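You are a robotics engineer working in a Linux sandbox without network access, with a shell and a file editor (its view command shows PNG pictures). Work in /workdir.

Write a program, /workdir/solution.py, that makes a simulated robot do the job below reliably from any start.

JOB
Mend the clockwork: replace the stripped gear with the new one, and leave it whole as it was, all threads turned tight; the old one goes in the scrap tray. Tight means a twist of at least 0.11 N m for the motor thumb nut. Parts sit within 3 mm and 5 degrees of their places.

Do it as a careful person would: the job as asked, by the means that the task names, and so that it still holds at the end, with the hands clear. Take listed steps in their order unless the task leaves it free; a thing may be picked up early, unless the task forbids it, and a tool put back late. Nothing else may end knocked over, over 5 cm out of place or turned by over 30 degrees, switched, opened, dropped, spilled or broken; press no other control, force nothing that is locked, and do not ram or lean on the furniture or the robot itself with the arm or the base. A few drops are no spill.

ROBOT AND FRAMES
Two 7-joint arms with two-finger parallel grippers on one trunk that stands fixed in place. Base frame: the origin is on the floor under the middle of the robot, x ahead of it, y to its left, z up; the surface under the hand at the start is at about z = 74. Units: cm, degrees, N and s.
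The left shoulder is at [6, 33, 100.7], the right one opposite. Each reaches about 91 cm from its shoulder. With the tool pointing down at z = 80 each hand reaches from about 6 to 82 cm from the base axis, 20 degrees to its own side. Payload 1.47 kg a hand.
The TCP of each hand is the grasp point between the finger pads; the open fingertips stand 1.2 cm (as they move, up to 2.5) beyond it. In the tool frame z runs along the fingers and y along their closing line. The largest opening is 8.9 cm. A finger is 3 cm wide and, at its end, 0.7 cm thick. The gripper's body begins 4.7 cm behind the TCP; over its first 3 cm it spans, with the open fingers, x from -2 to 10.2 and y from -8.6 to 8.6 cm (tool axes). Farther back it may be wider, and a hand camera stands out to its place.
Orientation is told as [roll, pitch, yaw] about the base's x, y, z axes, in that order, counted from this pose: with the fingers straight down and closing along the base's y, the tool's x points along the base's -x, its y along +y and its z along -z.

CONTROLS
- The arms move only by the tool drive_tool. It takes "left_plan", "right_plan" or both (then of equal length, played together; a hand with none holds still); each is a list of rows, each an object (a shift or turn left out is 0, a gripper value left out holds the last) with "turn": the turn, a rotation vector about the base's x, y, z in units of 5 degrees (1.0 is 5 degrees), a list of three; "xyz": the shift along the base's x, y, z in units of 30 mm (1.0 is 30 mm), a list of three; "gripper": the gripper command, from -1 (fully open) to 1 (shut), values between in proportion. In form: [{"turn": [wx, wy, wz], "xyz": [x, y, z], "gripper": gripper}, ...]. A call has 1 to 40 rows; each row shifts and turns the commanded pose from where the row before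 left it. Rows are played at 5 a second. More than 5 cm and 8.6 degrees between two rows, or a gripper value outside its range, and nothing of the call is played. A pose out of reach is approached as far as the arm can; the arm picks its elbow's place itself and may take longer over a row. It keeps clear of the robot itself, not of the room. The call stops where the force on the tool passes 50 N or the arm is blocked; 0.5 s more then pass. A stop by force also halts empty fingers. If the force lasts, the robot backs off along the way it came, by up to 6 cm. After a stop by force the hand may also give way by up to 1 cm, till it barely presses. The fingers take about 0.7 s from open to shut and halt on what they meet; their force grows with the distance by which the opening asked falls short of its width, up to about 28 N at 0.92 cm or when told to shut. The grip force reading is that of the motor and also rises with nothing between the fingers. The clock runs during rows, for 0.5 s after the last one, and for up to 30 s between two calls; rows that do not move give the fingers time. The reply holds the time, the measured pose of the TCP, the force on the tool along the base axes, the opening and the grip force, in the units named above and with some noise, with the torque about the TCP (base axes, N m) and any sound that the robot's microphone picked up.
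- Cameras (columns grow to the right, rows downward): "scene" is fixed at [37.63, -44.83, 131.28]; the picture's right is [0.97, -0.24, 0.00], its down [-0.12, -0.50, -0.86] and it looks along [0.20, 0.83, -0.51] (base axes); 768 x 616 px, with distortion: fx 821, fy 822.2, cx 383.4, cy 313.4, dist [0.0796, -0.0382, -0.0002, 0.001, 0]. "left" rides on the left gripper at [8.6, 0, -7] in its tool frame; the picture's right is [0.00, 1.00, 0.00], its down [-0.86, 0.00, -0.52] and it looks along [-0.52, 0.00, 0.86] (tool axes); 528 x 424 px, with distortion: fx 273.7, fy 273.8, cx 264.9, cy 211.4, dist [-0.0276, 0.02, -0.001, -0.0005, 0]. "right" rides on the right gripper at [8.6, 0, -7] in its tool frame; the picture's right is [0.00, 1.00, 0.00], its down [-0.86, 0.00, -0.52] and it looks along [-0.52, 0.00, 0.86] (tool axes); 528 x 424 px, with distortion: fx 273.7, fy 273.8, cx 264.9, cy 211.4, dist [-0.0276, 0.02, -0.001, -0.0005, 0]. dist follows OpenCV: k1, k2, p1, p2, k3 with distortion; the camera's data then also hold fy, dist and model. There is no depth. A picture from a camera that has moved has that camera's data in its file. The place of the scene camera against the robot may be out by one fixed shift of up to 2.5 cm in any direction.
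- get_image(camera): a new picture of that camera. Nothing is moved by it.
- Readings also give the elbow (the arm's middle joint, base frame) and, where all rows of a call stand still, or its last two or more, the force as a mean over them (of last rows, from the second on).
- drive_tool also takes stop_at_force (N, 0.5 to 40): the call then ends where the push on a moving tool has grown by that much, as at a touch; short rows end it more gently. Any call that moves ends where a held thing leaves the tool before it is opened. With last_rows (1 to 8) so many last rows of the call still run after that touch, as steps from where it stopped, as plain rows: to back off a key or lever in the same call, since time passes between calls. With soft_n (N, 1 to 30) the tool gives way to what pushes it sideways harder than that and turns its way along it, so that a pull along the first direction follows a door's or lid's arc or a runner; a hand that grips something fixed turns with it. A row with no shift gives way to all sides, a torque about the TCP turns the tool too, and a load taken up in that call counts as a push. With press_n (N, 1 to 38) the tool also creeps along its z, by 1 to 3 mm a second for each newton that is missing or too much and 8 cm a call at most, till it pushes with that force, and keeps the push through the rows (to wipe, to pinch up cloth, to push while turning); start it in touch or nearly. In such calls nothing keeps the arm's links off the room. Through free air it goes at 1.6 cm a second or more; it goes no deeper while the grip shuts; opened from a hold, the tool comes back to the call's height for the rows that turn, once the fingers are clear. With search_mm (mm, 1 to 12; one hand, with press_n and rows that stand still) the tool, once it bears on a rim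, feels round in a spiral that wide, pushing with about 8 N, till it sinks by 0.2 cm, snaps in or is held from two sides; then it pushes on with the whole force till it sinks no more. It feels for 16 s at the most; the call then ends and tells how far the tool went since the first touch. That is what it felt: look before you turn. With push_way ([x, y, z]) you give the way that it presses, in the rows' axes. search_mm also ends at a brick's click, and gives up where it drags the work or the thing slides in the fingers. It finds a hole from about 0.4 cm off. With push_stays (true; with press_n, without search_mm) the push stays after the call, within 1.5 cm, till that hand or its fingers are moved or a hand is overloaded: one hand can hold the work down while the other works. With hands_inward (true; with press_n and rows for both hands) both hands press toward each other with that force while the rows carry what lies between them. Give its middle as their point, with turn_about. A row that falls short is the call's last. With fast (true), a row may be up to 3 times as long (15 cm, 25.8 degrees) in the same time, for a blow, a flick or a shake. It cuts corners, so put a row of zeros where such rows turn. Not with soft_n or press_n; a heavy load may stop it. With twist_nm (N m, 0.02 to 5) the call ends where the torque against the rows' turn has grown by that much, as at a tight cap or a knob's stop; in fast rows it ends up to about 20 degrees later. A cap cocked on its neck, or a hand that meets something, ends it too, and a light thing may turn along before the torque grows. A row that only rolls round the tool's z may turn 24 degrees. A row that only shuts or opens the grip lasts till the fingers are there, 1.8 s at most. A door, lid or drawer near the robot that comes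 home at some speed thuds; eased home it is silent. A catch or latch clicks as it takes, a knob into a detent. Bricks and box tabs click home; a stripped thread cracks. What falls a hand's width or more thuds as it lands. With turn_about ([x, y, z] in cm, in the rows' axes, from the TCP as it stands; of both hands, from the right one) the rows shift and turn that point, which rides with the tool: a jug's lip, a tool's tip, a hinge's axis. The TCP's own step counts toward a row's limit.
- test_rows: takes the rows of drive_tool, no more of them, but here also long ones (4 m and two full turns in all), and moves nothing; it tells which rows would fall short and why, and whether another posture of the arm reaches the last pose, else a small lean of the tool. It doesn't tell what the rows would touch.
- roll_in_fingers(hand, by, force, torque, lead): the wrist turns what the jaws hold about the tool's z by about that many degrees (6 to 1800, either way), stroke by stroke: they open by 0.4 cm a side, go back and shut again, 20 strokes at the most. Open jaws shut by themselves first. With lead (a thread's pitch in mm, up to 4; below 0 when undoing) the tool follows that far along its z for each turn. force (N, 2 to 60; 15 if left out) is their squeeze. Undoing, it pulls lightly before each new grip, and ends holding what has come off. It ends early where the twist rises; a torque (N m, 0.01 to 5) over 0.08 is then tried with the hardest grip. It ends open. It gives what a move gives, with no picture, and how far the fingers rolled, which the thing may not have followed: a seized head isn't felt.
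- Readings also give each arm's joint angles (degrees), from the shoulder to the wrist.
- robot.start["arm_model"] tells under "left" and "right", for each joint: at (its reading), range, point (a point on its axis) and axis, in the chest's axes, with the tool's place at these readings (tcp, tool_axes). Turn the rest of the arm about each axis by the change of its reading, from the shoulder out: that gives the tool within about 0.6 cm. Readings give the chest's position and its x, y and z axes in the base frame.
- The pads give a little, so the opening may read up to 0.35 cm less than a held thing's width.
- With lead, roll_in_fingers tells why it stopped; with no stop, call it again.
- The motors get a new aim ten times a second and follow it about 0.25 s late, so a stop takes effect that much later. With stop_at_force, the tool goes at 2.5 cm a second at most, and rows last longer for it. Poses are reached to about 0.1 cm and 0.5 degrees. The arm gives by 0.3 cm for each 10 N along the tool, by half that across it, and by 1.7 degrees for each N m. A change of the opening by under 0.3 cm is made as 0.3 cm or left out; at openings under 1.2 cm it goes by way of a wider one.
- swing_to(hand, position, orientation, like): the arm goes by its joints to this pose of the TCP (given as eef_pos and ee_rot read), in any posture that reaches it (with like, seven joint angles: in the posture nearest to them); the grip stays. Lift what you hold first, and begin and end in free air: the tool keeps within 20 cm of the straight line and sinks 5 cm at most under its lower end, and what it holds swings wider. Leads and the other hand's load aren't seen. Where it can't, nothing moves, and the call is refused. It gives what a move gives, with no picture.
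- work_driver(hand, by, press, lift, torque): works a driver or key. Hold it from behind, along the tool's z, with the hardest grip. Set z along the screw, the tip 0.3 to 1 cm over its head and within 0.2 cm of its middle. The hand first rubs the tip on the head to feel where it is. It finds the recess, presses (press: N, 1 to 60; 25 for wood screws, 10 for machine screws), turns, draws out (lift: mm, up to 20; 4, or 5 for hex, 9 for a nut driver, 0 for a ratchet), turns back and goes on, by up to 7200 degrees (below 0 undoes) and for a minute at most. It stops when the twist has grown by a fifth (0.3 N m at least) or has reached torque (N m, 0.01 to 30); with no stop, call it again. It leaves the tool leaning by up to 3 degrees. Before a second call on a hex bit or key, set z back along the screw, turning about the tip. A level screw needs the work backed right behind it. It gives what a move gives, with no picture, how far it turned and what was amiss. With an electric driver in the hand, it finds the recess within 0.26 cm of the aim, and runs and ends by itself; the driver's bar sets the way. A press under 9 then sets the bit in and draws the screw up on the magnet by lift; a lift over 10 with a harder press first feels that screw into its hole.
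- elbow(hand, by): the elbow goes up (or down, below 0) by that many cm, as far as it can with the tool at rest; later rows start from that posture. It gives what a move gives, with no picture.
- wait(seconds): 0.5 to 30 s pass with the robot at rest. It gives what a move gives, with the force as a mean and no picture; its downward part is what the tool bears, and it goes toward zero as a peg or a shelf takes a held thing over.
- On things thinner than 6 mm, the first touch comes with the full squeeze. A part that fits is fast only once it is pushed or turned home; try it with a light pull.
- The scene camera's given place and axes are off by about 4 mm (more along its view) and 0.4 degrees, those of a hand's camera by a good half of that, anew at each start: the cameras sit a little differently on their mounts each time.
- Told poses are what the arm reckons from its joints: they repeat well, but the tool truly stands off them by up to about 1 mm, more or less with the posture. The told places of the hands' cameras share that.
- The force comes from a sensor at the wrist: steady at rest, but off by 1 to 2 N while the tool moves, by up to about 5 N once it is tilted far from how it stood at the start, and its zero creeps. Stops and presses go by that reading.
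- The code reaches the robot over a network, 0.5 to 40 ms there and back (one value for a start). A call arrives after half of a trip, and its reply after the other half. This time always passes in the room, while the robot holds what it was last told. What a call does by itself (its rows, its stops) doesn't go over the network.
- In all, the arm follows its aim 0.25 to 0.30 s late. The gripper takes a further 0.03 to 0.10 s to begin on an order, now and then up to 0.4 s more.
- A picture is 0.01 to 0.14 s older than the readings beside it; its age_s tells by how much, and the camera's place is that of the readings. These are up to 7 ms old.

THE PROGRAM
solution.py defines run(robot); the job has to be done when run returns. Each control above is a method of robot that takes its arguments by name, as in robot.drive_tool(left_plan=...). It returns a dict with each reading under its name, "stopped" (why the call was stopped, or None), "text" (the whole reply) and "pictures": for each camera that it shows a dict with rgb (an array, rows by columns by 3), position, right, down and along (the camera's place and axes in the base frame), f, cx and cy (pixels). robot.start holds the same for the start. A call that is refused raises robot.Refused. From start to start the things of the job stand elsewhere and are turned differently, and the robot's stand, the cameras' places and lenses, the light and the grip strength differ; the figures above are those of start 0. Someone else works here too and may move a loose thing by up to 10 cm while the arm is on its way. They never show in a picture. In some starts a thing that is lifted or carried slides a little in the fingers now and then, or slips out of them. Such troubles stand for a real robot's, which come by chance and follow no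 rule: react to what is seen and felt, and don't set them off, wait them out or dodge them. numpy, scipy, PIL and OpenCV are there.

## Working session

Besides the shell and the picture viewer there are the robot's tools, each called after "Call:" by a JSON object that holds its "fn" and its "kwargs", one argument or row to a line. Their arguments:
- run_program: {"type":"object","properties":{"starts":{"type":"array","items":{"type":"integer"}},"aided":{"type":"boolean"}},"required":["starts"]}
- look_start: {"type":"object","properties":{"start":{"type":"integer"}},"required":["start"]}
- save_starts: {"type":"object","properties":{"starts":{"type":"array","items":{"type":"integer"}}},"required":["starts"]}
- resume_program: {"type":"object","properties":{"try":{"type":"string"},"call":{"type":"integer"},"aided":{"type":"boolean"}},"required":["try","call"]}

Start 0 reads:
clock: 0.0
left_eef_pos: [37.94, 36.43, 106.68]
left_ee_rot: [0.0, 0.0, -0.1]
left_ft_force: [0.0, -0.1, 0.0]
left_ft_torque: [0.02, 0.0, 0.0]
left_finger_gap: 8.88
left_finger_force: 0.0
left_joint angles: [-43.5, -35.7, 27.1, 128.3, 15.5, 84.5, 157.4]
left_elbow: [-2.02, 22.09, 127.2]
right_eef_pos: [50.51, -1.24, 99.52]
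right_ee_rot: [0.0, 0.0, 0.0]
right_ft_force: [0.1, 0.0, -0.1]
right_ft_torque: [0.0, 0.01, 0.0]
right_finger_gap: 8.88
right_finger_force: 0.1
right_joint angles: [14.5, 15.1, 24.0, 94.7, -6.4, 71.5, -140.2]
right_elbow: [17.3, -27.8, 127.69]
chest position: [0.02, 0.01, 100.68]
chest axes: [[1.0, 0.0, 0.0], [0.0, 1.0, 0.0], [0.0, 0.0, 1.0]]
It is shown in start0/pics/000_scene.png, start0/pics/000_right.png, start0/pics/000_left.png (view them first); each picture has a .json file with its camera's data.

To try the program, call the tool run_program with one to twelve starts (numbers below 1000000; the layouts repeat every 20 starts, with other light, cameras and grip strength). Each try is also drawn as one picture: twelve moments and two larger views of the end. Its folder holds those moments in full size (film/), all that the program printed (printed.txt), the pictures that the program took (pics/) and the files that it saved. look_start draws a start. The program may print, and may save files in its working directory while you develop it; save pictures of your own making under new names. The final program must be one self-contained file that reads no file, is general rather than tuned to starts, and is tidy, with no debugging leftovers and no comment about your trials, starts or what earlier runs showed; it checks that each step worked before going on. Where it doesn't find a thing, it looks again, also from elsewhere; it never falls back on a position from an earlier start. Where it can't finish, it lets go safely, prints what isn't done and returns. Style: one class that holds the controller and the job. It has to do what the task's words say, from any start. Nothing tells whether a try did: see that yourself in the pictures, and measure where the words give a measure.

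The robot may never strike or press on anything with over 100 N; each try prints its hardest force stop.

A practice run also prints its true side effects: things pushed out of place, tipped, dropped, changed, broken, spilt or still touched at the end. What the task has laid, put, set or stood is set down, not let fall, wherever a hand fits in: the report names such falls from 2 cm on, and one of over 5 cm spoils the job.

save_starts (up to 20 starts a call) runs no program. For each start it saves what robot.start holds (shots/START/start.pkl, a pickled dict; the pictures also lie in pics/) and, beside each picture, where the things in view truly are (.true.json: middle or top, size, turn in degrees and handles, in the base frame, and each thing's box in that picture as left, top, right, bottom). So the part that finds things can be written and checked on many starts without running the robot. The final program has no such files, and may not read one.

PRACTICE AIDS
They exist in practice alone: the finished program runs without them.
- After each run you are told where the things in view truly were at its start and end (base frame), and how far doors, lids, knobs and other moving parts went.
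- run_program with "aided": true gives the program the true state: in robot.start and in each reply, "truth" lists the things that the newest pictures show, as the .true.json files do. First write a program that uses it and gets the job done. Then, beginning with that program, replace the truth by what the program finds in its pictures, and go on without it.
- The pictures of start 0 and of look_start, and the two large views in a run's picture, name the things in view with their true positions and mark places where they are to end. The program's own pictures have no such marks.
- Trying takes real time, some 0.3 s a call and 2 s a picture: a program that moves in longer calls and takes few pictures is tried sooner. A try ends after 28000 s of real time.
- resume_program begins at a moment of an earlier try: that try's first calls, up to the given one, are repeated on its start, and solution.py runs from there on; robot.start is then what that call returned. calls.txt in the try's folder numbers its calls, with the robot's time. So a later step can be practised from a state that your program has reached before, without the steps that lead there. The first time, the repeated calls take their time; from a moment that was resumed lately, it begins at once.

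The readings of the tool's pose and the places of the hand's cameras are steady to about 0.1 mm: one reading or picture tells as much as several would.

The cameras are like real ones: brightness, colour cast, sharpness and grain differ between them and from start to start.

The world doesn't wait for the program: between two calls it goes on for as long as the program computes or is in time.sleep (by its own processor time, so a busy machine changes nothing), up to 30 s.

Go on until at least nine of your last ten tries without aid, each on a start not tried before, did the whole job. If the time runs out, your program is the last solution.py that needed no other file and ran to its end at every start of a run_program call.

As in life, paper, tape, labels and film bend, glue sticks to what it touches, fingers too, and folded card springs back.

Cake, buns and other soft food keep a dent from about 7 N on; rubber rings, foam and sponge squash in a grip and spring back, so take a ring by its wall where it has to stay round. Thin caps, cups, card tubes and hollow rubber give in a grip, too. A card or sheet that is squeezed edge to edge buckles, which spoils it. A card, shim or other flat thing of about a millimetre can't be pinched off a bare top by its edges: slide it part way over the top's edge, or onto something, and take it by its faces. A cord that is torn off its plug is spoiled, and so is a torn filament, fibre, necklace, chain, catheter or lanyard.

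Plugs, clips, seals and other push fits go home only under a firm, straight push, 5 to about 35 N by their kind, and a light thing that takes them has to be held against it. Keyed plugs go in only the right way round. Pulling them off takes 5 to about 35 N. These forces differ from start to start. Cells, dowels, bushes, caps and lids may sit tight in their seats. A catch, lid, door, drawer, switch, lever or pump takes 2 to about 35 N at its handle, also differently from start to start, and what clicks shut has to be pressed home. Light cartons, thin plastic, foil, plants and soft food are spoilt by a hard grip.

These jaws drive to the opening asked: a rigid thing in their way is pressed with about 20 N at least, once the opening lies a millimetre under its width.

```bash
cd /workdir; ls -laR . | head -50; cat start0/pics/*.json; nproc; python3 -V
```

```text
.:
total 16
drwxr-xr-x  4 agent agent 4096 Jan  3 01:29 .
drwxr-xr-x 22 root  root  4096 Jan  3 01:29 ..
drwxr-xr-x  2 agent agent 4096 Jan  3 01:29 pics
drwxr-xr-x  3 agent agent 4096 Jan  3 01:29 start0

./pics:
total 8
drwxr-xr-x 2 agent agent 4096 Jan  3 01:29 .
drwxr-xr-x 4 agent agent 4096 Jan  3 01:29 ..

./start0:
total 12
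drwxr-xr-x 3 agent agent 4096 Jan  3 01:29 .
drwxr-xr-x 4 agent agent 4096 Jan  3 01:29 ..
drwxr-xr-x 2 agent agent 4096 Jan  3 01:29 pics

./start0/pics:
total 1172
drwxr-xr-x 2 agent agent   4096 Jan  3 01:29 .
drwxr-xr-x 3 agent agent   4096 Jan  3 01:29 ..
-rw-r--r-- 1 agent agent    270 Jan  1  1970 000_left.json
-rw-r--r-- 1 agent agent 248479 Jan  1  1970 000_left.png
-rw-r--r-- 1 agent agent    270 Jan  1  1970 000_right.json
-rw-r--r-- 1 agent agent 315895 Jan  1  1970 000_right.png
-rw-r--r-- 1 agent agent    274 Jan  1  1970 000_scene.json
-rw-r--r-- 1 agent agent 607647 Jan  1  1970 000_scene.png
{"position": [29.35, 36.39, 113.72], "right": [-0.0013, 1.0, 0.0001], "down": [0.8557, 0.0011, 0.5175], "along": [0.5175, 0.0008, -0.8557], "f": 273.7, "cx": 264.9, "cy": 211.4, "fy": 273.8, "dist": [-0.0276, 0.02, -0.001, -0.0005, 0], "model": "radial", "age_s": 0.037}{"position": [41.99, -1.26, 106.51], "right": [-0.0036, 1.0, 0.0004], "down": [0.8557, 0.0029, 0.5176], "along": [0.5176, 0.0023, -0.8557], "f": 273.7, "cx": 264.9, "cy": 211.4, "fy": 273.8, "dist": [-0.0276, 0.02, -0.001, -0.0005, 0], "model": "radial", "age_s": 0.027}{"position": [37.63, -44.83, 131.28], "right": [0.9715, -0.2369, 0.0], "down": [-0.1214, -0.498, -0.8586], "along": [0.2034, 0.8342, -0.5126], "f": 821.0, "cx": 383.4, "cy": 313.4, "fy": 822.2, "dist": [0.0796, -0.0382, -0.0002, 0.001, 0], "model": "radial", "age_s": 0.027}2
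Python 3.13.15
```

View /workdir/start0/pics/000_scene.png

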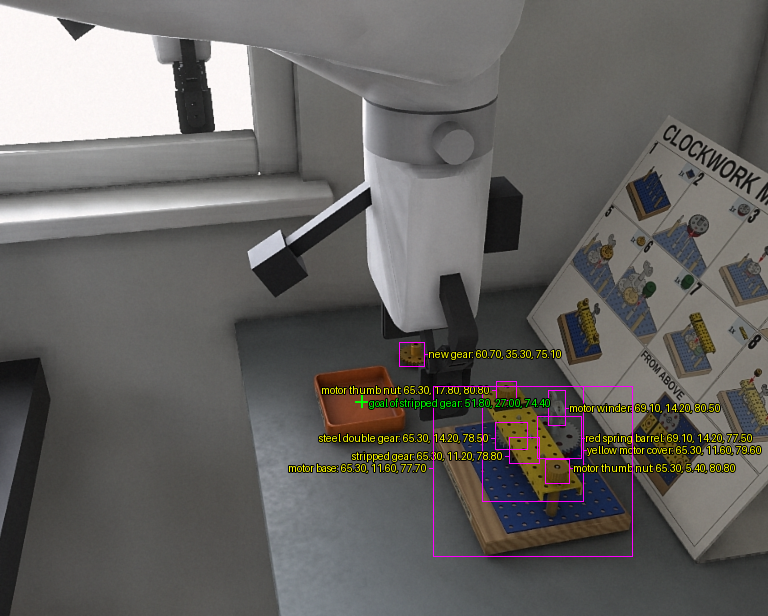

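View /workdir/start0/pics/000_right.png

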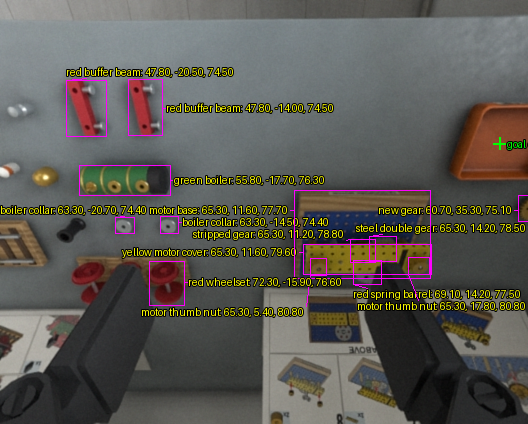

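View /workdir/start0/pics/000_left.png

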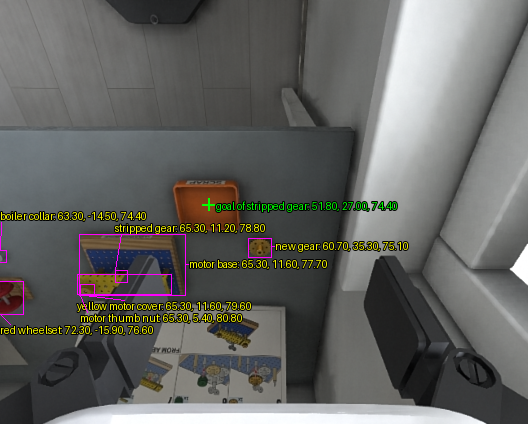

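Call:
{"fn": "save_starts", "kwargs": {
  "starts": [0,1,2,3,4,5,6,7,8,9,10,11,12,13,14,15,16,17,18,19]
}}

```text
shots/0: start.pkl, pics/000_scene.true.json, pics/000_right.true.json, pics/000_left.true.json
shots/1: start.pkl, pics/000_scene.true.json, pics/000_right.true.json, pics/000_left.true.json
shots/2: start.pkl, pics/000_scene.true.json, pics/000_right.true.json, pics/000_left.true.json
shots/3: start.pkl, pics/000_scene.true.json, pics/000_right.true.json, pics/000_left.true.json
shots/4: start.pkl, pics/000_scene.true.json, pics/000_right.true.json, pics/000_left.true.json
shots/5: start.pkl, pics/000_scene.true.json, pics/000_right.true.json, pics/000_left.true.json
shots/6: start.pkl, pics/000_scene.true.json, pics/000_right.true.json, pics/000_left.true.json
shots/7: start.pkl, pics/000_scene.true.json, pics/000_right.true.json, pics/000_left.true.json
shots/8: start.pkl, pics/000_scene.true.json, pics/000_right.true.json, pics/000_left.true.json
shots/9: start.pkl, pics/000_scene.true.json, pics/000_right.true.json, pics/000_left.true.json
shots/10: start.pkl, pics/000_scene.true.json, pics/000_right.true.json, pics/000_left.true.json
shots/11: start.pkl, pics/000_scene.true.json, pics/000_right.true.json, pics/000_left.true.json
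shots/12: start.pkl, pics/000_scene.true.json, pics/000_right.true.json, pics/000_left.true.json
shots/13: start.pkl, pics/000_scene.true.json, pics/000_right.true.json, pics/000_left.true.json
shots/14: start.pkl, pics/000_scene.true.json, pics/000_right.true.json, pics/000_left.true.json
shots/15: start.pkl, pics/000_scene.true.json, pics/000_right.true.json, pics/000_left.true.json
shots/16: start.pkl, pics/000_scene.true.json, pics/000_right.true.json, pics/000_left.true.json
shots/17: start.pkl, pics/000_scene.true.json, pics/000_right.true.json, pics/000_left.true.json
shots/18: start.pkl, pics/000_scene.true.json, pics/000_right.true.json, pics/000_left.true.json
shots/19: start.pkl, pics/000_scene.true.json, pics/000_right.true.json, pics/000_left.true.json
```

```bash
cd /workdir; ls shots/0 shots/0/pics; cat shots/0/pics/000_scene.true.json; echo; cat shots/0/pics/000_right.true.json; echo; python3 -c "
import pickle
s=pickle.load(open('shots/0/start.pkl','rb'))
for k,v in s.items():
    if k=='pictures':
        for c,p in v.items(): print(c,{a:(b if a!='rgb' else b.shape) for a,b in p.items()})
    else: print(k,':',v)
"
```

```text
shots/0:
pics
start.pkl

shots/0/pics:
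000_left.json
000_left.png
000_left.true.json
000_right.json
000_right.png
000_right.true.json
000_scene.json
000_scene.png
000_scene.true.json
{"time_s": 0.0, "things": [{"name": "red spring barrel", "centre": [69.1, 14.2, 77.5], "size": [5.3, 5.3, 3.0], "yaw": -90.0, "tilt": 0, "foot_top_z": [76.0, 79.0], "box": [537, 416, 581, 458]}, {"name": "steel double gear", "centre": [65.3, 14.2, 78.5], "size": [3.9, 3.9, 2.7], "yaw": -90.0, "tilt": 0, "foot_top_z": [77.2, 79.9], "box": [495, 422, 527, 449]}, {"name": "new gear", "centre": [60.7, 35.3, 75.1], "size": [3.9, 3.9, 2.2], "yaw": -82.0, "tilt": 0, "foot_top_z": [74.0, 76.2], "box": [399, 342, 424, 366]}, {"name": "yellow motor cover", "centre": [65.3, 11.6, 79.6], "size": [15.2, 3.8, 1.1], "yaw": -90.0, "tilt": 0, "foot_top_z": [79.1, 80.1], "box": [482, 386, 583, 501]}, {"name": "motor winder", "centre": [69.1, 14.2, 80.5], "size": [3.4, 1.0, 3.1], "yaw": -90.0, "tilt": 0, "foot_top_z": [79.0, 82.1], "box": [548, 390, 565, 425]}, {"name": "motor thumb nut", "centre": [65.3, 17.8, 80.8], "size": [1.9, 1.9, 1.3], "yaw": -90.0, "tilt": 0, "foot_top_z": [80.1, 81.4], "box": [496, 381, 516, 400]}, {"name": "motor thumb nut", "centre": [65.3, 5.4, 80.8], "size": [1.9, 1.9, 1.3], "yaw": -90.0, "tilt": 0, "foot_top_z": [80.1, 81.4], "box": [545, 459, 569, 483]}, {"name": "stripped gear", "centre": [65.3, 11.2, 78.8], "size": [3.9, 3.9, 2.2], "yaw": -90.0, "tilt": 0, "foot_top_z": [77.7, 79.9], "box": [509, 437, 539, 463]}, {"name": "scrap tray", "top": [51.8, 27.0, 74.4], "size": [9.4, 7.9], "yaw": -90.0}, {"name": "red buffer beam", "centre": [47.8, -14.0, 74.5], "size": [2.2, 5.7, 1.0], "yaw": -90.0, "tilt": 0, "foot_top_z": [74.0, 75.0]}, {"name": "green boiler", "centre": [55.8, -17.7, 76.3], "size": [9.4, 3.6, 4.6], "yaw":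 -90.0, "tilt": 0, "foot_top_z": [74.0, 78.6]}, {"name": "boiler collar", "centre": [63.3, -14.5, 74.4], "size": [2.2, 2.2, 0.9], "yaw": -90.0, "tilt": 0, "foot_top_z": [74.0, 74.9]}, {"name": "motor base", "centre": [65.3, 11.6, 77.7], "size": [16.4, 14.0, 7.4], "yaw": -90.0, "tilt": 0, "foot_top_z": [74.0, 81.4], "box": [433, 386, 632, 556]}, {"name": "red buffer beam", "centre": [47.8, -20.5, 74.5], "size": [2.2, 5.7, 1.0], "yaw": -90.0, "tilt": 0, "foot_top_z": [74.0, 75.0]}, {"name": "boiler collar", "centre": [63.3, -20.7, 74.4], "size": [2.2, 2.2, 0.9], "yaw": -90.0, "tilt": 0, "foot_top_z": [74.0, 74.9]}, {"name": "red wheelset", "centre": [72.3, -15.9, 76.6], "size": [4.3, 5.1, 4.3], "yaw": -90.0, "tilt": 0, "foot_top_z": [74.5, 78.8]}]}
{"time_s": 0.0, "things": [{"name": "red spring barrel", "centre": [69.1, 14.2, 77.5], "size": [5.3, 5.3, 3.0], "yaw": -90.0, "tilt": 0, "foot_top_z": [76.0, 79.0], "box": [353, 260, 381, 284]}, {"name": "steel double gear", "centre": [65.3, 14.2, 78.5], "size": [3.9, 3.9, 2.7], "yaw": -90.0, "tilt": 0, "foot_top_z": [77.2, 79.9], "box": [369, 236, 396, 261]}, {"name": "new gear", "centre": [60.7, 35.3, 75.1], "size": [3.9, 3.9, 2.2], "yaw": -82.0, "tilt": 0, "foot_top_z": [74.0, 76.2], "box": [518, 195, 532, 221]}, {"name": "yellow motor cover", "centre": [65.3, 11.6, 79.6], "size": [15.2, 3.8, 1.1], "yaw": -90.0, "tilt": 0, "foot_top_z": [79.1, 80.1], "box": [303, 244, 431, 274]}, {"name": "motor winder", "centre": [69.1, 14.2, 80.5], "size": [3.4, 1.0, 3.1], "yaw": -90.0, "tilt": 0, "foot_top_z": [79.0, 82.1]}, {"name": "motor thumb nut", "centre": [65.3, 17.8, 80.8], "size": [1.9, 1.9, 1.3], "yaw": -90.0, "tilt": 0, "foot_top_z": [80.1, 81.4], "box": [408, 257, 429, 274]}, {"name": "motor thumb nut", "centre": [65.3, 5.4, 80.8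], "size": [1.9, 1.9, 1.3], "yaw": -90.0, "tilt": 0, "foot_top_z": [80.1, 81.4], "box": [310, 258, 326, 275]}, {"name": "stripped gear", "centre": [65.3, 11.2, 78.8], "size": [3.9, 3.9, 2.2], "yaw": -90.0, "tilt": 0, "foot_top_z": [77.7, 79.9], "box": [350, 239, 375, 262]}, {"name": "scrap tray", "top": [51.8, 27.0, 74.4], "size": [9.4, 7.9], "yaw": -90.0}, {"name": "red buffer beam", "centre": [47.8, -14.0, 74.5], "size": [2.2, 5.7, 1.0], "yaw": -90.0, "tilt": 0, "foot_top_z": [74.0, 75.0], "box": [128, 79, 162, 135]}, {"name": "green boiler", "centre": [55.8, -17.7, 76.3], "size": [9.4, 3.6, 4.6], "yaw": -90.0, "tilt": 0, "foot_top_z": [74.0, 78.6], "box": [79, 165, 170, 195]}, {"name": "boiler collar", "centre": [63.3, -14.5, 74.4], "size": [2.2, 2.2, 0.9], "yaw": -90.0, "tilt": 0, "foot_top_z": [74.0, 74.9], "box": [160, 216, 178, 233]}, {"name": "motor base", "centre": [65.3, 11.6, 77.7], "size": [16.4, 14.0, 7.4], "yaw": -90.0, "tilt": 0, "foot_top_z": [74.0, 81.4], "box": [294, 190, 430, 278]}, {"name": "red buffer beam", "centre": [47.8, -20.5, 74.5], "size": [2.2, 5.7, 1.0], "yaw": -90.0, "tilt": 0, "foot_top_z": [74.0, 75.0], "box": [66, 80, 106, 136]}, {"name": "boiler collar", "centre": [63.3, -20.7, 74.4], "size": [2.2, 2.2, 0.9], "yaw": -90.0, "tilt": 0, "foot_top_z": [74.0, 74.9], "box": [115, 217, 134, 233]}, {"name": "red wheelset", "centre": [72.3, -15.9, 76.6], "size": [4.3, 5.1, 4.3], "yaw": -90.0, "tilt": 0, "foot_top_z": [74.5, 78.8], "box": [149, 261, 184, 305]}]}
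stopped : None
text : clock: 0.0
left_eef_pos: [37.94, 36.43, 106.68]
left_ee_rot: [0.0, 0.0, -0.1]
left_ft_force: [0.0, -0.1, 0.0]
left_ft_torque: [0.02, 0.0, 0.0]
left_finger_gap: 8.88
left_finger_force: 0.0
left_joint angles: [-43.5, -35.7, 27.1, 128.3, 15.5, 84.5, 157.4]
left_elbow: [-2.02, 22.09, 127.2]
right_eef_pos: [50.51, -1.24, 99.52]
right_ee_rot: [0.0, 0.0, 0.0]
right_ft_force: [0.1, 0.0, -0.1]
right_ft_torque: [0.0, 0.01, 0.0]
right_finger_gap: 8.88
right_finger_force: 0.1
right_joint angles: [14.5, 15.1, 24.0, 94.7, -6.4, 71.5, -140.2]
right_elbow: [17.3, -27.8, 127.69]
chest position: [0.02, 0.01, 100.68]
chest axes: [[1.0, 0.0, 0.0], [0.0, 1.0, 0.0], [0.0, 0.0, 1.0]]
clock : 0.0
left_eef_pos : [37.94, 36.43, 106.68]
left_ee_rot : [0.0, 0.0, -0.1]
left_ft_force : [0.0, -0.1, 0.0]
left_ft_torque : [0.02, 0.0, 0.0]
left_finger_gap : 8.88
left_finger_force : 0.0
left_joint angles : [-43.5, -35.7, 27.1, 128.3, 15.5, 84.5, 157.4]
left_elbow : [-2.02, 22.09, 127.2]
right_eef_pos : [50.51, -1.24, 99.52]
right_ee_rot : [0.0, 0.0, 0.0]
right_ft_force : [0.1, 0.0, -0.1]
right_ft_torque : [0.0, 0.01, 0.0]
right_finger_gap : 8.88
right_finger_force : 0.1
right_joint angles : [14.5, 15.1, 24.0, 94.7, -6.4, 71.5, -140.2]
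right_elbow : [17.3, -27.8, 127.69]
chest position : [0.02, 0.01, 100.68]
chest axes : [[1.0, 0.0, 0.0], [0.0, 1.0, 0.0], [0.0, 0.0, 1.0]]
scene {'position': array([ 37.63, -44.83, 131.28]), 'right': array([ 0.9715, -0.2369,  0.    ]), 'down': array([-0.1214, -0.498 , -0.8586]), 'along': array([ 0.2034,  0.8342, -0.5126]), 'f': 821.0, 'cx': 383.4, 'cy': 313.4, 'fy': 822.2, 'dist': array([ 0.0796, -0.0382, -0.0002,  0.001 ,  0.    ]), 'model': 'radial', 'age_s': 0.027, 'rgb': (616, 768, 3)}
right {'position': array([ 41.99,  -1.26, 106.51]), 'right': array([-3.6e-03,  1.0e+00,  4.0e-04]), 'down': array([0.8557, 0.0029, 0.5176]), 'along': array([ 0.5176,  0.0023, -0.8557]), 'f': 273.7, 'cx': 264.9, 'cy': 211.4, 'fy': 273.8, 'dist': array([-0.0276,  0.02  , -0.001 , -0.0005,  0.    ]), 'model': 'radial', 'age_s': 0.027, 'rgb': (424, 528, 3)}
left {'position': array([ 29.35,  36.39, 113.72]), 'right': array([-1.3e-03,  1.0e+00,  1.0e-04]), 'down': array([0.8557, 0.0011, 0.5175]), 'along': array([ 5.175e-01,  8.000e-04, -8.557e-01]), 'f': 273.7, 'cx': 264.9, 'cy': 211.4, 'fy': 273.8, 'dist': array([-0.0276,  0.02  , -0.001 , -0.0005,  0.    ]), 'model': 'radial', 'age_s': 0.037, 'rgb': (424, 528, 3)}
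arm_model : {'left': {'at': [-43.52, -35.74, 27.08, 128.34, 15.48, 84.53, 157.44], 'range': [[-175.0, 175.0], [-116.0, 118.0], [-175.0, 175.0], [-3.0, 181.0], [-175.0, 175.0], [-95.0, 178.0], [-175.0, 175.0]], 'point': [[6.0, 33.0, 0.0], [6.0, 33.0, 0.0], [-6.41, 21.22, 23.78], [-2.01, 22.1, 26.51], [30.94, 33.5, 30.67], [30.94, 33.5, 30.67], [37.96, 36.41, 20.97]], 'axis': [[0.0, 0.0, -1.0], [-0.6886, 0.7252, 0.0], [0.4236, 0.4022, -0.8117], [-0.3451, 0.9001, 0.2659], [-0.9197, -0.3808, 0.0957], [-0.3826, 0.9239, 0.0003], [0.0003, -0.0001, 1.0]], 'slides': [False, False, False, False, False, False, False], 'tcp': [37.95, 36.41, 5.99], 'tool_axes': [[-1.0, 0.0012, 0.0003], [0.0012, 1.0, 0.0001], [-0.0003, 0.0001, -1.0]]}, 'right': {'at': [14.54, 15.13, 24.03, 94.71, -6.39, 71.51, -140.19], 'range': [[-175.0, 175.0], [-116.0, 118.0], [-175.0, 175.0], [-3.0, 181.0], [-175.0, 175.0], [-95.0, 178.0], [-175.0, 175.0]], 'point': [[6.0, -33.0, 0.0], [6.0, -33.0, 0.0], [13.4, -31.08, 28.29], [17.34, -27.85, 27.03], [44.7, -6.12, 23.49], [44.7, -6.12, 23.49], [50.54, -1.25, 13.79]], 'axis': [[0.0, 0.0, 1.0], [-0.2511, 0.968, 0.0], [0.2526, 0.0655, 0.9654], [-0.6098, 0.7854, 0.1062], [0.7279, 0.6081, -0.3168], [-0.6409, 0.7676, 0.0007], [-0.0002, 0.0007, -1.0]], 'slides': [False, False, False, False, False, False, False], 'tcp': [50.53, -1.24, -1.19], 'tool_axes': [[-1.0, -0.0009, 0.0002], [-0.0009, 1.0, 0.0007], [-0.0002, 0.0007, -1.0]]}}
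```

```bash
cd /workdir; mkdir -p v; python3 -c "
import cv2,numpy as np
for cam,sc,nc in (('scene',0.5,5),('right',0.75,5),('left',0.75,5)):
    ims=[cv2.resize(cv2.imread(f'shots/{i}/pics/000_{cam}.png'),None,fx=sc,fy=sc,interpolation=cv2.INTER_AREA) for i in range(20)]
    h,w=ims[0].shape[:2]
    ims=[cv2.resize(i,(w,h)) for i in ims]
    for i,im in enumerate(ims): cv2.putText(im,str(i),(5,20),0,0.7,(0,255,0),2)
    cv2.imwrite(f'v/all_{cam}.png',np.vstack([np.hstack(ims[r*nc:(r+1)*nc]) for r in range(20//nc)]))
"
```

```text
(no output)
```

View /workdir/v/all_scene.png

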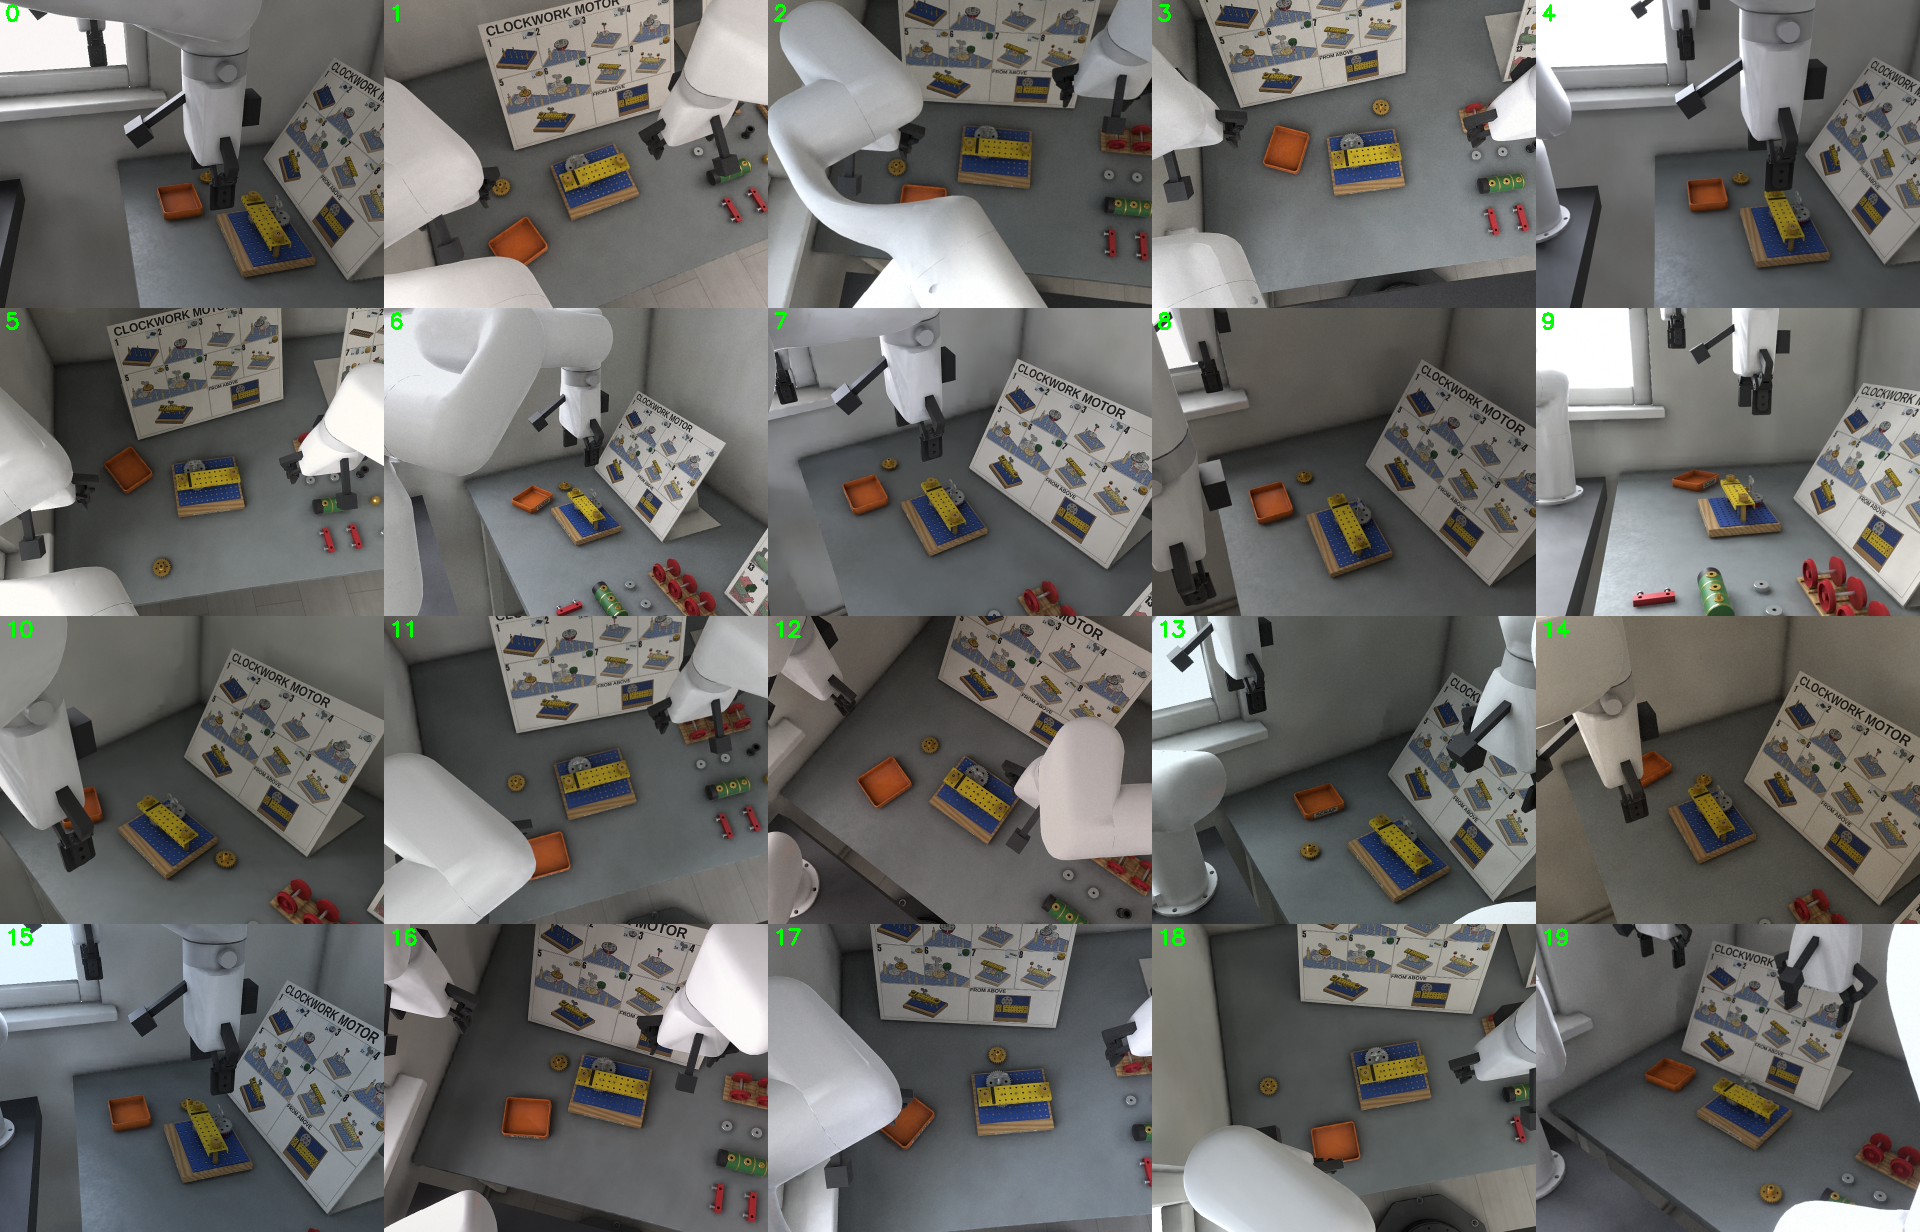

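View /workdir/v/all_right.png

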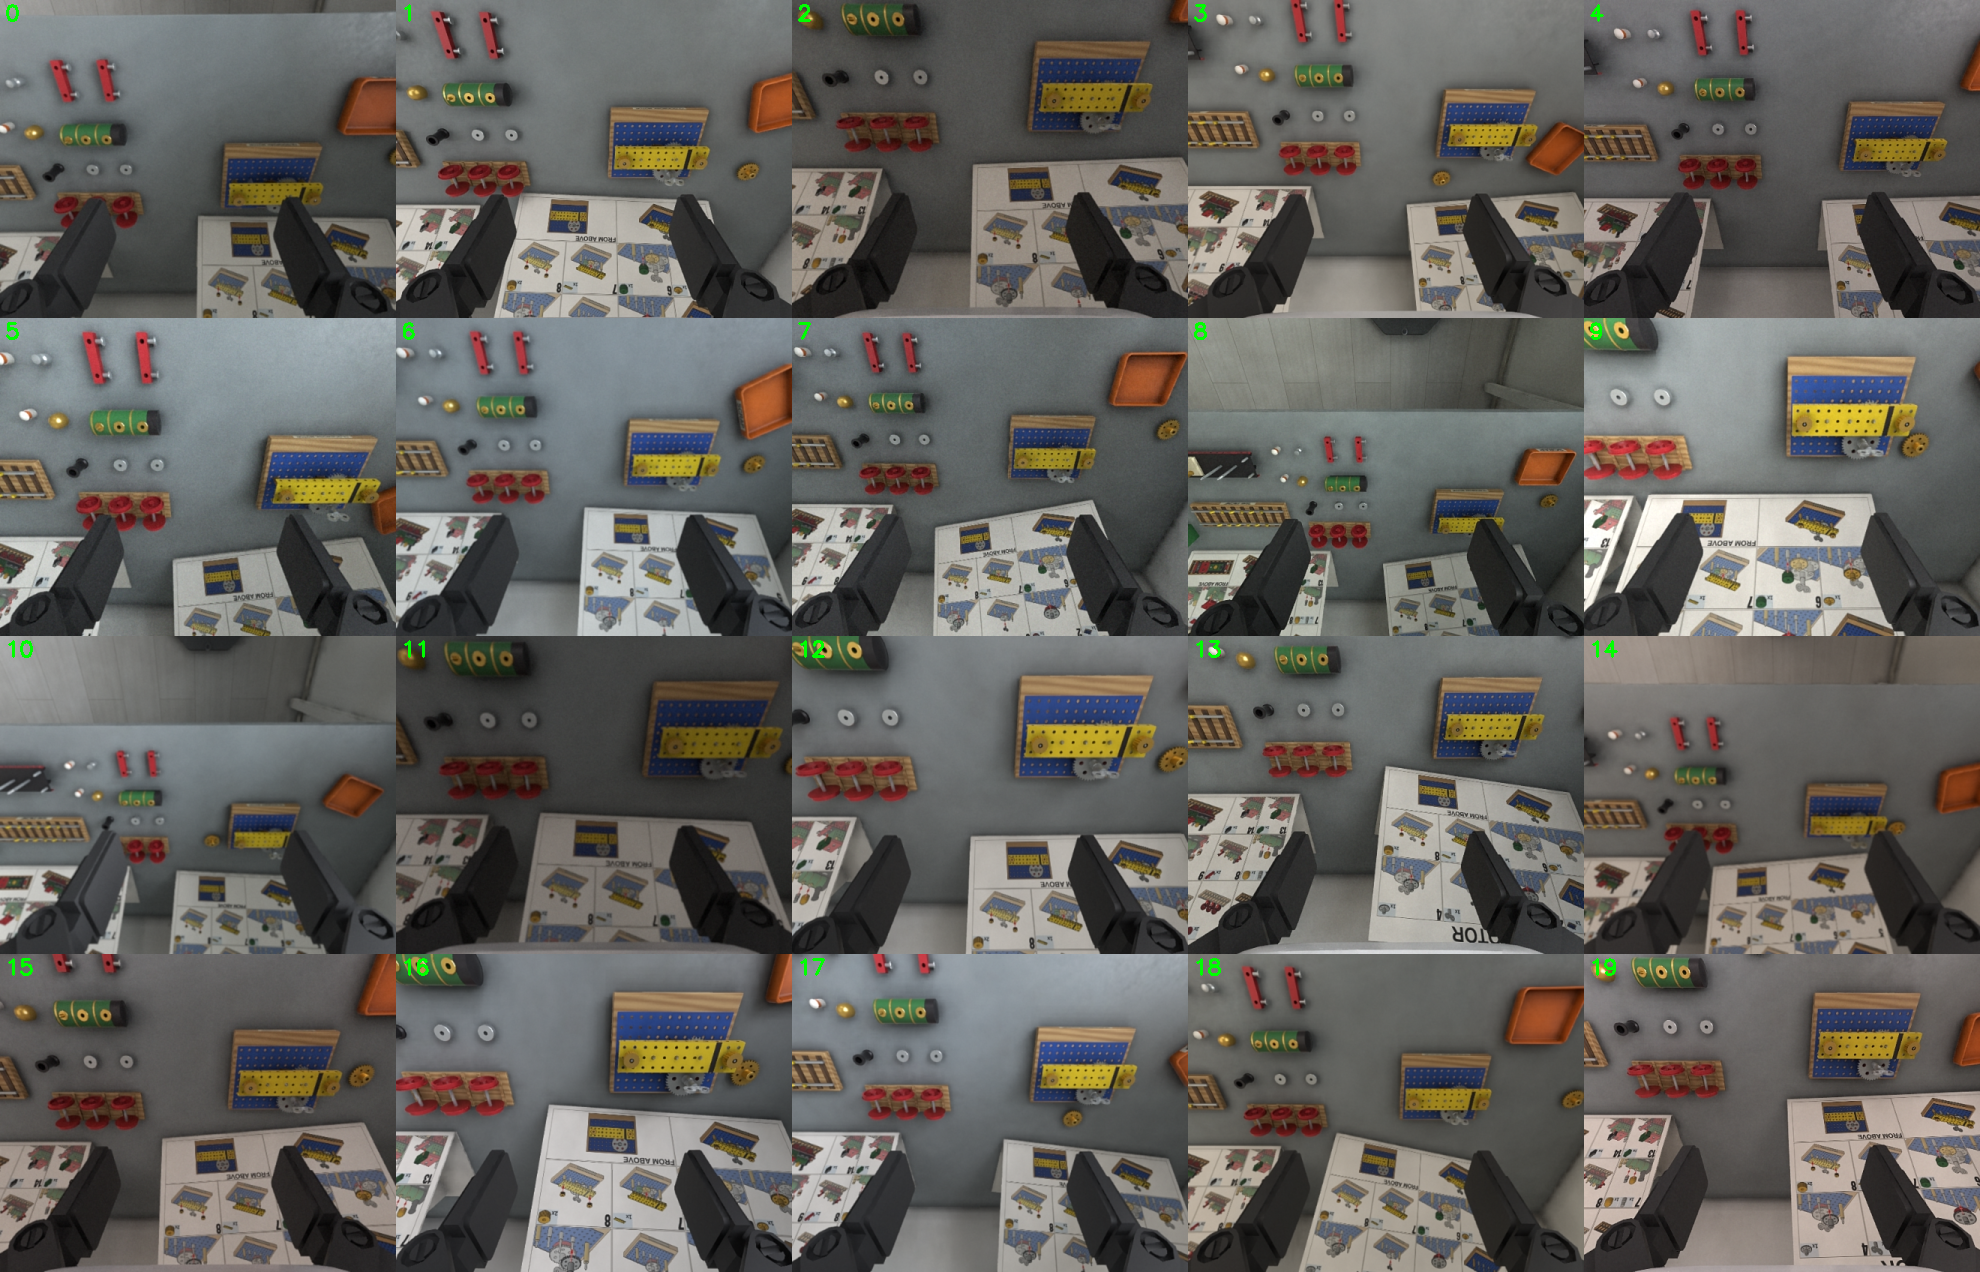

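```bash
cd /workdir; python3 -c "
import json,pickle
for i in range(20):
    T={}
    for c in ('scene','right','left'):
        for t in json.load(open(f'shots/{i}/pics/000_{c}.true.json'))['things']:
            T[(t['name'],tuple(t.get('centre',t.get('top'))))]=t
    s=pickle.load(open(f'shots/{i}/start.pkl','rb'))
    print(i,s['left_eef_pos'],s['right_eef_pos'],s['right_ee_rot'],s['pictures']['scene']['position'],s['chest position'])
    for (n,c),t in sorted(T.items()):
        if n in ('motor base','new gear','stripped gear','scrap tray','motor winder'): print('     ',n,c,t['size'],t['yaw'])
"
```

```text
0 [37.94, 36.43, 106.68] [50.51, -1.24, 99.52] [0.0, 0.0, 0.0] [ 37.63 -44.83 131.28] [0.02, 0.01, 100.68]
      motor base (65.3, 11.6, 77.7) [16.4, 14.0, 7.4] -90.0
      motor winder (69.1, 14.2, 80.5) [3.4, 1.0, 3.1] -90.0
      new gear (60.7, 35.3, 75.1) [3.9, 3.9, 2.2] -82.0
      scrap tray (51.8, 27.0, 74.4) [9.4, 7.9] -90.0
      stripped gear (65.3, 11.2, 78.8) [3.9, 3.9, 2.2] -90.0
1 [48.16, 38.98, 102.65] [46.31, 0.53, 102.0] [0.0, -0.1, 0.0] [ 20.04  30.53 164.19] [0.01, -0.02, 100.7]
      motor base (55.3, 11.6, 77.7) [16.4, 14.0, 7.4] -90.0
      motor winder (59.1, 14.2, 80.5) [3.4, 1.0, 3.1] -90.0
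      new gear (61.5, 32.0, 75.1) [3.9, 3.9, 2.2] -127.0
      scrap tray (47.0, 32.4, 74.4) [9.4, 7.9] 106.0
      scrap tray (47.0, 32.4, 75.1) [10.0, 8.5, 2.2] 106.0
      stripped gear (55.3, 11.2, 78.8) [3.9, 3.9, 2.2] -90.0
2 [32.9, 37.24, 104.75] [46.23, 1.73, 102.19] [0.0, 0.0, 0.1] [  8.76  21.03 165.31] [-0.01, 0.0, 100.7]
      motor base (45.3, 16.6, 77.7) [16.4, 14.0, 7.4] -90.0
      motor winder (49.1, 19.2, 80.5) [3.4, 1.0, 3.1] -90.0
      new gear (40.4, 39.2, 75.1) [3.9, 3.9, 2.2] 39.0
      scrap tray (31.8, 32.0, 74.4) [9.4, 7.9] -90.0
      scrap tray (31.8, 32.0, 75.1) [10.0, 8.5, 2.2] -90.0
      stripped gear (45.3, 16.2, 78.8) [3.9, 3.9, 2.2] -90.0
3 [43.58, 38.81, 105.74] [38.47, -7.25, 106.2] [0.0, 0.1, 0.0] [ 22.68  20.64 161.78] [0.01, 0.02, 100.71]
      motor winder (49.1, 14.2, 80.5) [3.4, 1.0, 3.1] -90.0
      new gear (58.5, 5.6, 75.1) [3.9, 3.9, 2.2] -136.0
      scrap tray (50.7, 29.5, 74.4) [9.4, 7.9] 157.0
      scrap tray (50.7, 29.5, 75.1) [10.0, 8.5, 2.2] 157.0
      stripped gear (45.3, 11.2, 78.8) [3.9, 3.9, 2.2] -90.0
4 [39.32, 50.59, 105.28] [46.36, 1.52, 104.03] [0.2, 0.0, 0.0] [ 34.98 -41.95 130.43] [-0.01, 0.0, 100.71]
      motor winder (59.1, 24.2, 80.5) [3.4, 1.0, 3.1] -90.0
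      new gear (50.8, 43.1, 75.1) [3.9, 3.9, 2.2] 119.0
      scrap tray (41.8, 37.0, 74.4) [9.4, 7.9] -90.0
      scrap tray (41.8, 37.0, 75.1) [10.0, 8.5, 2.2] -90.0
      stripped gear (55.3, 21.2, 78.8) [3.9, 3.9, 2.2] -90.0
5 [41.82, 39.7, 108.84] [45.7, -7.43, 98.3] [0.0, 0.0, 0.0] [ 14.56  21.2  171.55] [-0.01, -0.0, 100.7]
      motor winder (59.1, 14.2, 80.5) [3.4, 1.0, 3.1] -90.0
      new gear (36.8, 25.2, 75.1) [3.9, 3.9, 2.2] -147.0
      scrap tray (62.5, 30.8, 74.4) [9.4, 7.9] -150.0
      stripped gear (55.3, 11.2, 78.8) [3.9, 3.9, 2.2] -90.0
6 [39.28, 36.19, 109.13] [46.16, -2.74, 105.79] [0.0, 0.0, 0.1] [ 12.52 -71.93 147.14] [-0.02, -0.01, 100.71]
      motor base (55.3, 11.6, 77.7) [16.4, 14.0, 7.4] -90.0
      motor winder (59.1, 14.2, 80.5) [3.4, 1.0, 3.1] -90.0
      new gear (57.7, 30.4, 75.1) [3.9, 3.9, 2.2] 137.0
      scrap tray (45.5, 27.4, 74.4) [9.4, 7.9] 28.0
      scrap tray (45.5, 27.4, 75.1) [10.0, 8.5, 2.2] 28.0
      stripped gear (55.3, 11.2, 78.8) [3.9, 3.9, 2.2] -90.0
7 [31.47, 33.92, 103.36] [46.24, -0.67, 108.69] [-0.1, 0.0, 0.0] [ 28.28 -47.07 145.19] [-0.02, 0.01, 100.7]
      motor base (55.3, 11.6, 77.7) [16.4, 14.0, 7.4] -90.0
      motor winder (59.1, 14.2, 80.5) [3.4, 1.0, 3.1] -90.0
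      new gear (51.0, 35.8, 75.1) [3.9, 3.9, 2.2] 123.0
      scrap tray (41.8, 27.0, 74.4) [9.4, 7.9] -90.0
      scrap tray (41.8, 27.0, 75.1) [10.0, 8.5, 2.2] -90.0
      stripped gear (55.3, 11.2, 78.8) [3.9, 3.9, 2.2] -90.0
8 [45.7, 35.85, 106.35] [38.3, -8.36, 109.13] [0.0, 0.0, -0.1] [ 45.3  -39.27 149.95] [-0.01, 0.01, 100.69]
      motor winder (69.1, 14.2, 80.5) [3.4, 1.0, 3.1] -90.0
      new gear (61.8, 32.7, 75.1) [3.9, 3.9, 2.2] -79.0
      scrap tray (51.8, 27.0, 74.4) [9.4, 7.9] -90.0
      scrap tray (51.8, 27.0, 75.1) [10.0, 8.5, 2.2] -90.0
      stripped gear (65.3, 11.2, 78.8) [3.9, 3.9, 2.2] -90.0
9 [35.45, 29.77, 109.09] [46.19, 2.66, 98.99] [0.0, 0.1, -0.1] [ 28.83 -66.72 110.32] [0.01, -0.01, 100.69]
      motor base (45.3, 11.6, 77.7) [16.4, 14.0, 7.4] -90.0
      motor winder (49.1, 14.2, 80.5) [3.4, 1.0, 3.1] -90.0
      new gear (50.8, 24.4, 75.1) [3.9, 3.9, 2.2] 167.0
      scrap tray (39.8, 35.1, 74.4) [9.4, 7.9] 48.0
      stripped gear (45.3, 11.2, 78.8) [3.9, 3.9, 2.2] -90.0
10 [39.41, 24.23, 108.8] [39.0, -4.11, 108.93] [0.0, 0.0, -0.1] [ 30.03 -36.94 142.32] [0.0, 0.01, 100.7]
      motor base (65.3, 11.6, 77.7) [16.4, 14.0, 7.4] -90.0
      motor winder (69.1, 14.2, 80.5) [3.4, 1.0, 3.1] -90.0
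      new gear (70.2, -1.0, 75.1) [3.9, 3.9, 2.2] 4.0
      scrap tray (55.8, 31.4, 74.4) [9.4, 7.9] 69.0
      scrap tray (55.8, 31.4, 75.1) [10.0, 8.5, 2.2] 69.0
      stripped gear (65.3, 11.2, 78.8) [3.9, 3.9, 2.2] -90.0
11 [39.6, 40.06, 108.46] [55.49, 0.16, 99.42] [0.0, 0.0, 0.0] [ 26.58  28.37 168.87] [-0.01, -0.02, 100.71]
      motor base (55.3, 16.6, 77.7) [16.4, 14.0, 7.4] -90.0
      motor winder (59.1, 19.2, 80.5) [3.4, 1.0, 3.1] -90.0
      new gear (60.2, 34.5, 75.1) [3.9, 3.9, 2.2] 115.0
      scrap tray (41.8, 32.0, 74.4) [9.4, 7.9] -90.0
      stripped gear (55.3, 16.2, 78.8) [3.9, 3.9, 2.2] -90.0
12 [38.95, 38.84, 106.66] [46.28, -0.52, 98.26] [-0.1, 0.0, 0.0] [ 25.9    2.93 167.19] [-0.01, 0.0, 100.69]
      motor base (45.3, 11.6, 77.7) [16.4, 14.0, 7.4] -90.0
      motor winder (49.1, 14.2, 80.5) [3.4, 1.0, 3.1] -90.0
      new gear (49.7, 28.2, 75.1) [3.9, 3.9, 2.2] 141.0
      scrap tray (36.0, 31.0, 74.4) [9.4, 7.9] 162.0
      stripped gear (45.3, 11.2, 78.8) [3.9, 3.9, 2.2] -90.0
13 [25.57, 38.57, 107.99] [46.28, -0.58, 106.65] [0.0, 0.0, 0.0] [  4.41 -26.01 142.53] [0.02, -0.0, 100.68]
      motor base (45.3, 16.6, 77.7) [16.4, 14.0, 7.4] -90.0
      motor winder (49.1, 19.2, 80.5) [3.4, 1.0, 3.1] -90.0
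      new gear (30.8, 27.9, 75.1) [3.9, 3.9, 2.2] 14.0
      scrap tray (39.9, 40.1, 74.4) [9.4, 7.9] -7.0
      stripped gear (45.3, 16.2, 78.8) [3.9, 3.9, 2.2] -90.0
14 [44.48, 31.72, 100.63] [46.26, -1.39, 105.62] [0.0, 0.0, 0.1] [ 38.54 -44.73 147.13] [0.0, -0.01, 100.7]
      motor base (65.3, 11.6, 77.7) [16.4, 14.0, 7.4] -90.0
      motor winder (69.1, 14.2, 80.5) [3.4, 1.0, 3.1] -90.0
      new gear (70.2, 25.5, 75.1) [3.9, 3.9, 2.2] -158.0
      scrap tray (59.0, 35.9, 74.4) [9.4, 7.9] -165.0
      scrap tray (59.0, 35.9, 75.1) [10.0, 8.5, 2.2] -165.0
      stripped gear (65.3, 11.2, 78.8) [3.9, 3.9, 2.2] -90.0
15 [32.99, 37.35, 107.55] [46.17, 2.52, 102.04] [0.0, 0.0, 0.0] [ 29.76 -46.37 132.09] [0.01, -0.0, 100.7]
      motor base (50.3, 16.6, 77.7) [16.4, 14.0, 7.4] -90.0
      motor winder (54.1, 19.2, 80.5) [3.4, 1.0, 3.1] -90.0
      new gear (51.0, 31.8, 75.1) [3.9, 3.9, 2.2] -34.0
      scrap tray (36.8, 32.0, 74.4) [9.4, 7.9] -90.0
      stripped gear (50.3, 16.2, 78.8) [3.9, 3.9, 2.2] -90.0
16 [38.05, 39.43, 109.15] [46.29, 1.08, 98.84] [0.0, 0.0, -0.1] [ 13.12   9.74 163.89] [-0.02, -0.0, 100.69]
      motor base (45.3, 11.6, 77.7) [16.4, 14.0, 7.4] -90.0
      motor winder (49.1, 14.2, 80.5) [3.4, 1.0, 3.1] -90.0
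      new gear (49.3, 24.7, 75.1) [3.9, 3.9, 2.2] -139.0
      scrap tray (34.6, 28.1, 74.4) [9.4, 7.9] -80.0
      stripped gear (45.3, 11.2, 78.8) [3.9, 3.9, 2.2] -90.0
17 [39.91, 43.41, 105.87] [46.32, 0.51, 105.23] [0.0, 0.0, -0.1] [ 20.92  29.8  162.46] [0.02, 0.0, 100.7]
      motor base (50.3, 16.6, 77.7) [16.4, 14.0, 7.4] -90.0
      motor winder (54.1, 19.2, 80.5) [3.4, 1.0, 3.1] -90.0
      new gear (61.9, 18.3, 75.1) [3.9, 3.9, 2.2] -156.0
      scrap tray (48.0, 40.0, 74.4) [9.4, 7.9] -43.0
      scrap tray (48.0, 40.0, 75.1) [10.0, 8.5, 2.2] -43.0
      stripped gear (50.3, 16.2, 78.8) [3.9, 3.9, 2.2] -90.0
18 [35.57, 34.84, 109.16] [46.22, 0.6, 106.28] [-0.1, 0.0, 0.1] [ 34.31  26.02 169.91] [0.02, -0.0, 100.7]
      motor base (55.3, 11.6, 77.7) [16.4, 14.0, 7.4] -90.0
      motor winder (59.1, 14.2, 80.5) [3.4, 1.0, 3.1] -90.0
      new gear (57.8, 40.1, 75.1) [3.9, 3.9, 2.2] -40.0
      scrap tray (41.8, 27.0, 74.4) [9.4, 7.9] -90.0
      scrap tray (41.8, 27.0, 75.1) [10.0, 8.5, 2.2] -90.0
      stripped gear (55.3, 11.2, 78.8) [3.9, 3.9, 2.2] -90.0
19 [48.48, 37.34, 103.99] [46.24, -1.57, 104.94] [0.0, 0.0, 0.0] [-11.54 -28.44 138.29] [0.01, 0.0, 100.69]
      motor base (45.3, 11.6, 77.7) [16.4, 14.0, 7.4] -90.0
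      motor winder (49.1, 14.2, 80.5) [3.4, 1.0, 3.1] -90.0
      new gear (31.2, -5.1, 75.1) [3.9, 3.9, 2.2] -116.0
      scrap tray (44.9, 34.8, 74.4) [9.4, 7.9] 99.0
      scrap tray (44.9, 34.8, 75.1) [10.0, 8.5, 2.2] 99.0
      stripped gear (45.3, 11.2, 78.8) [3.9, 3.9, 2.2] -90.0
```

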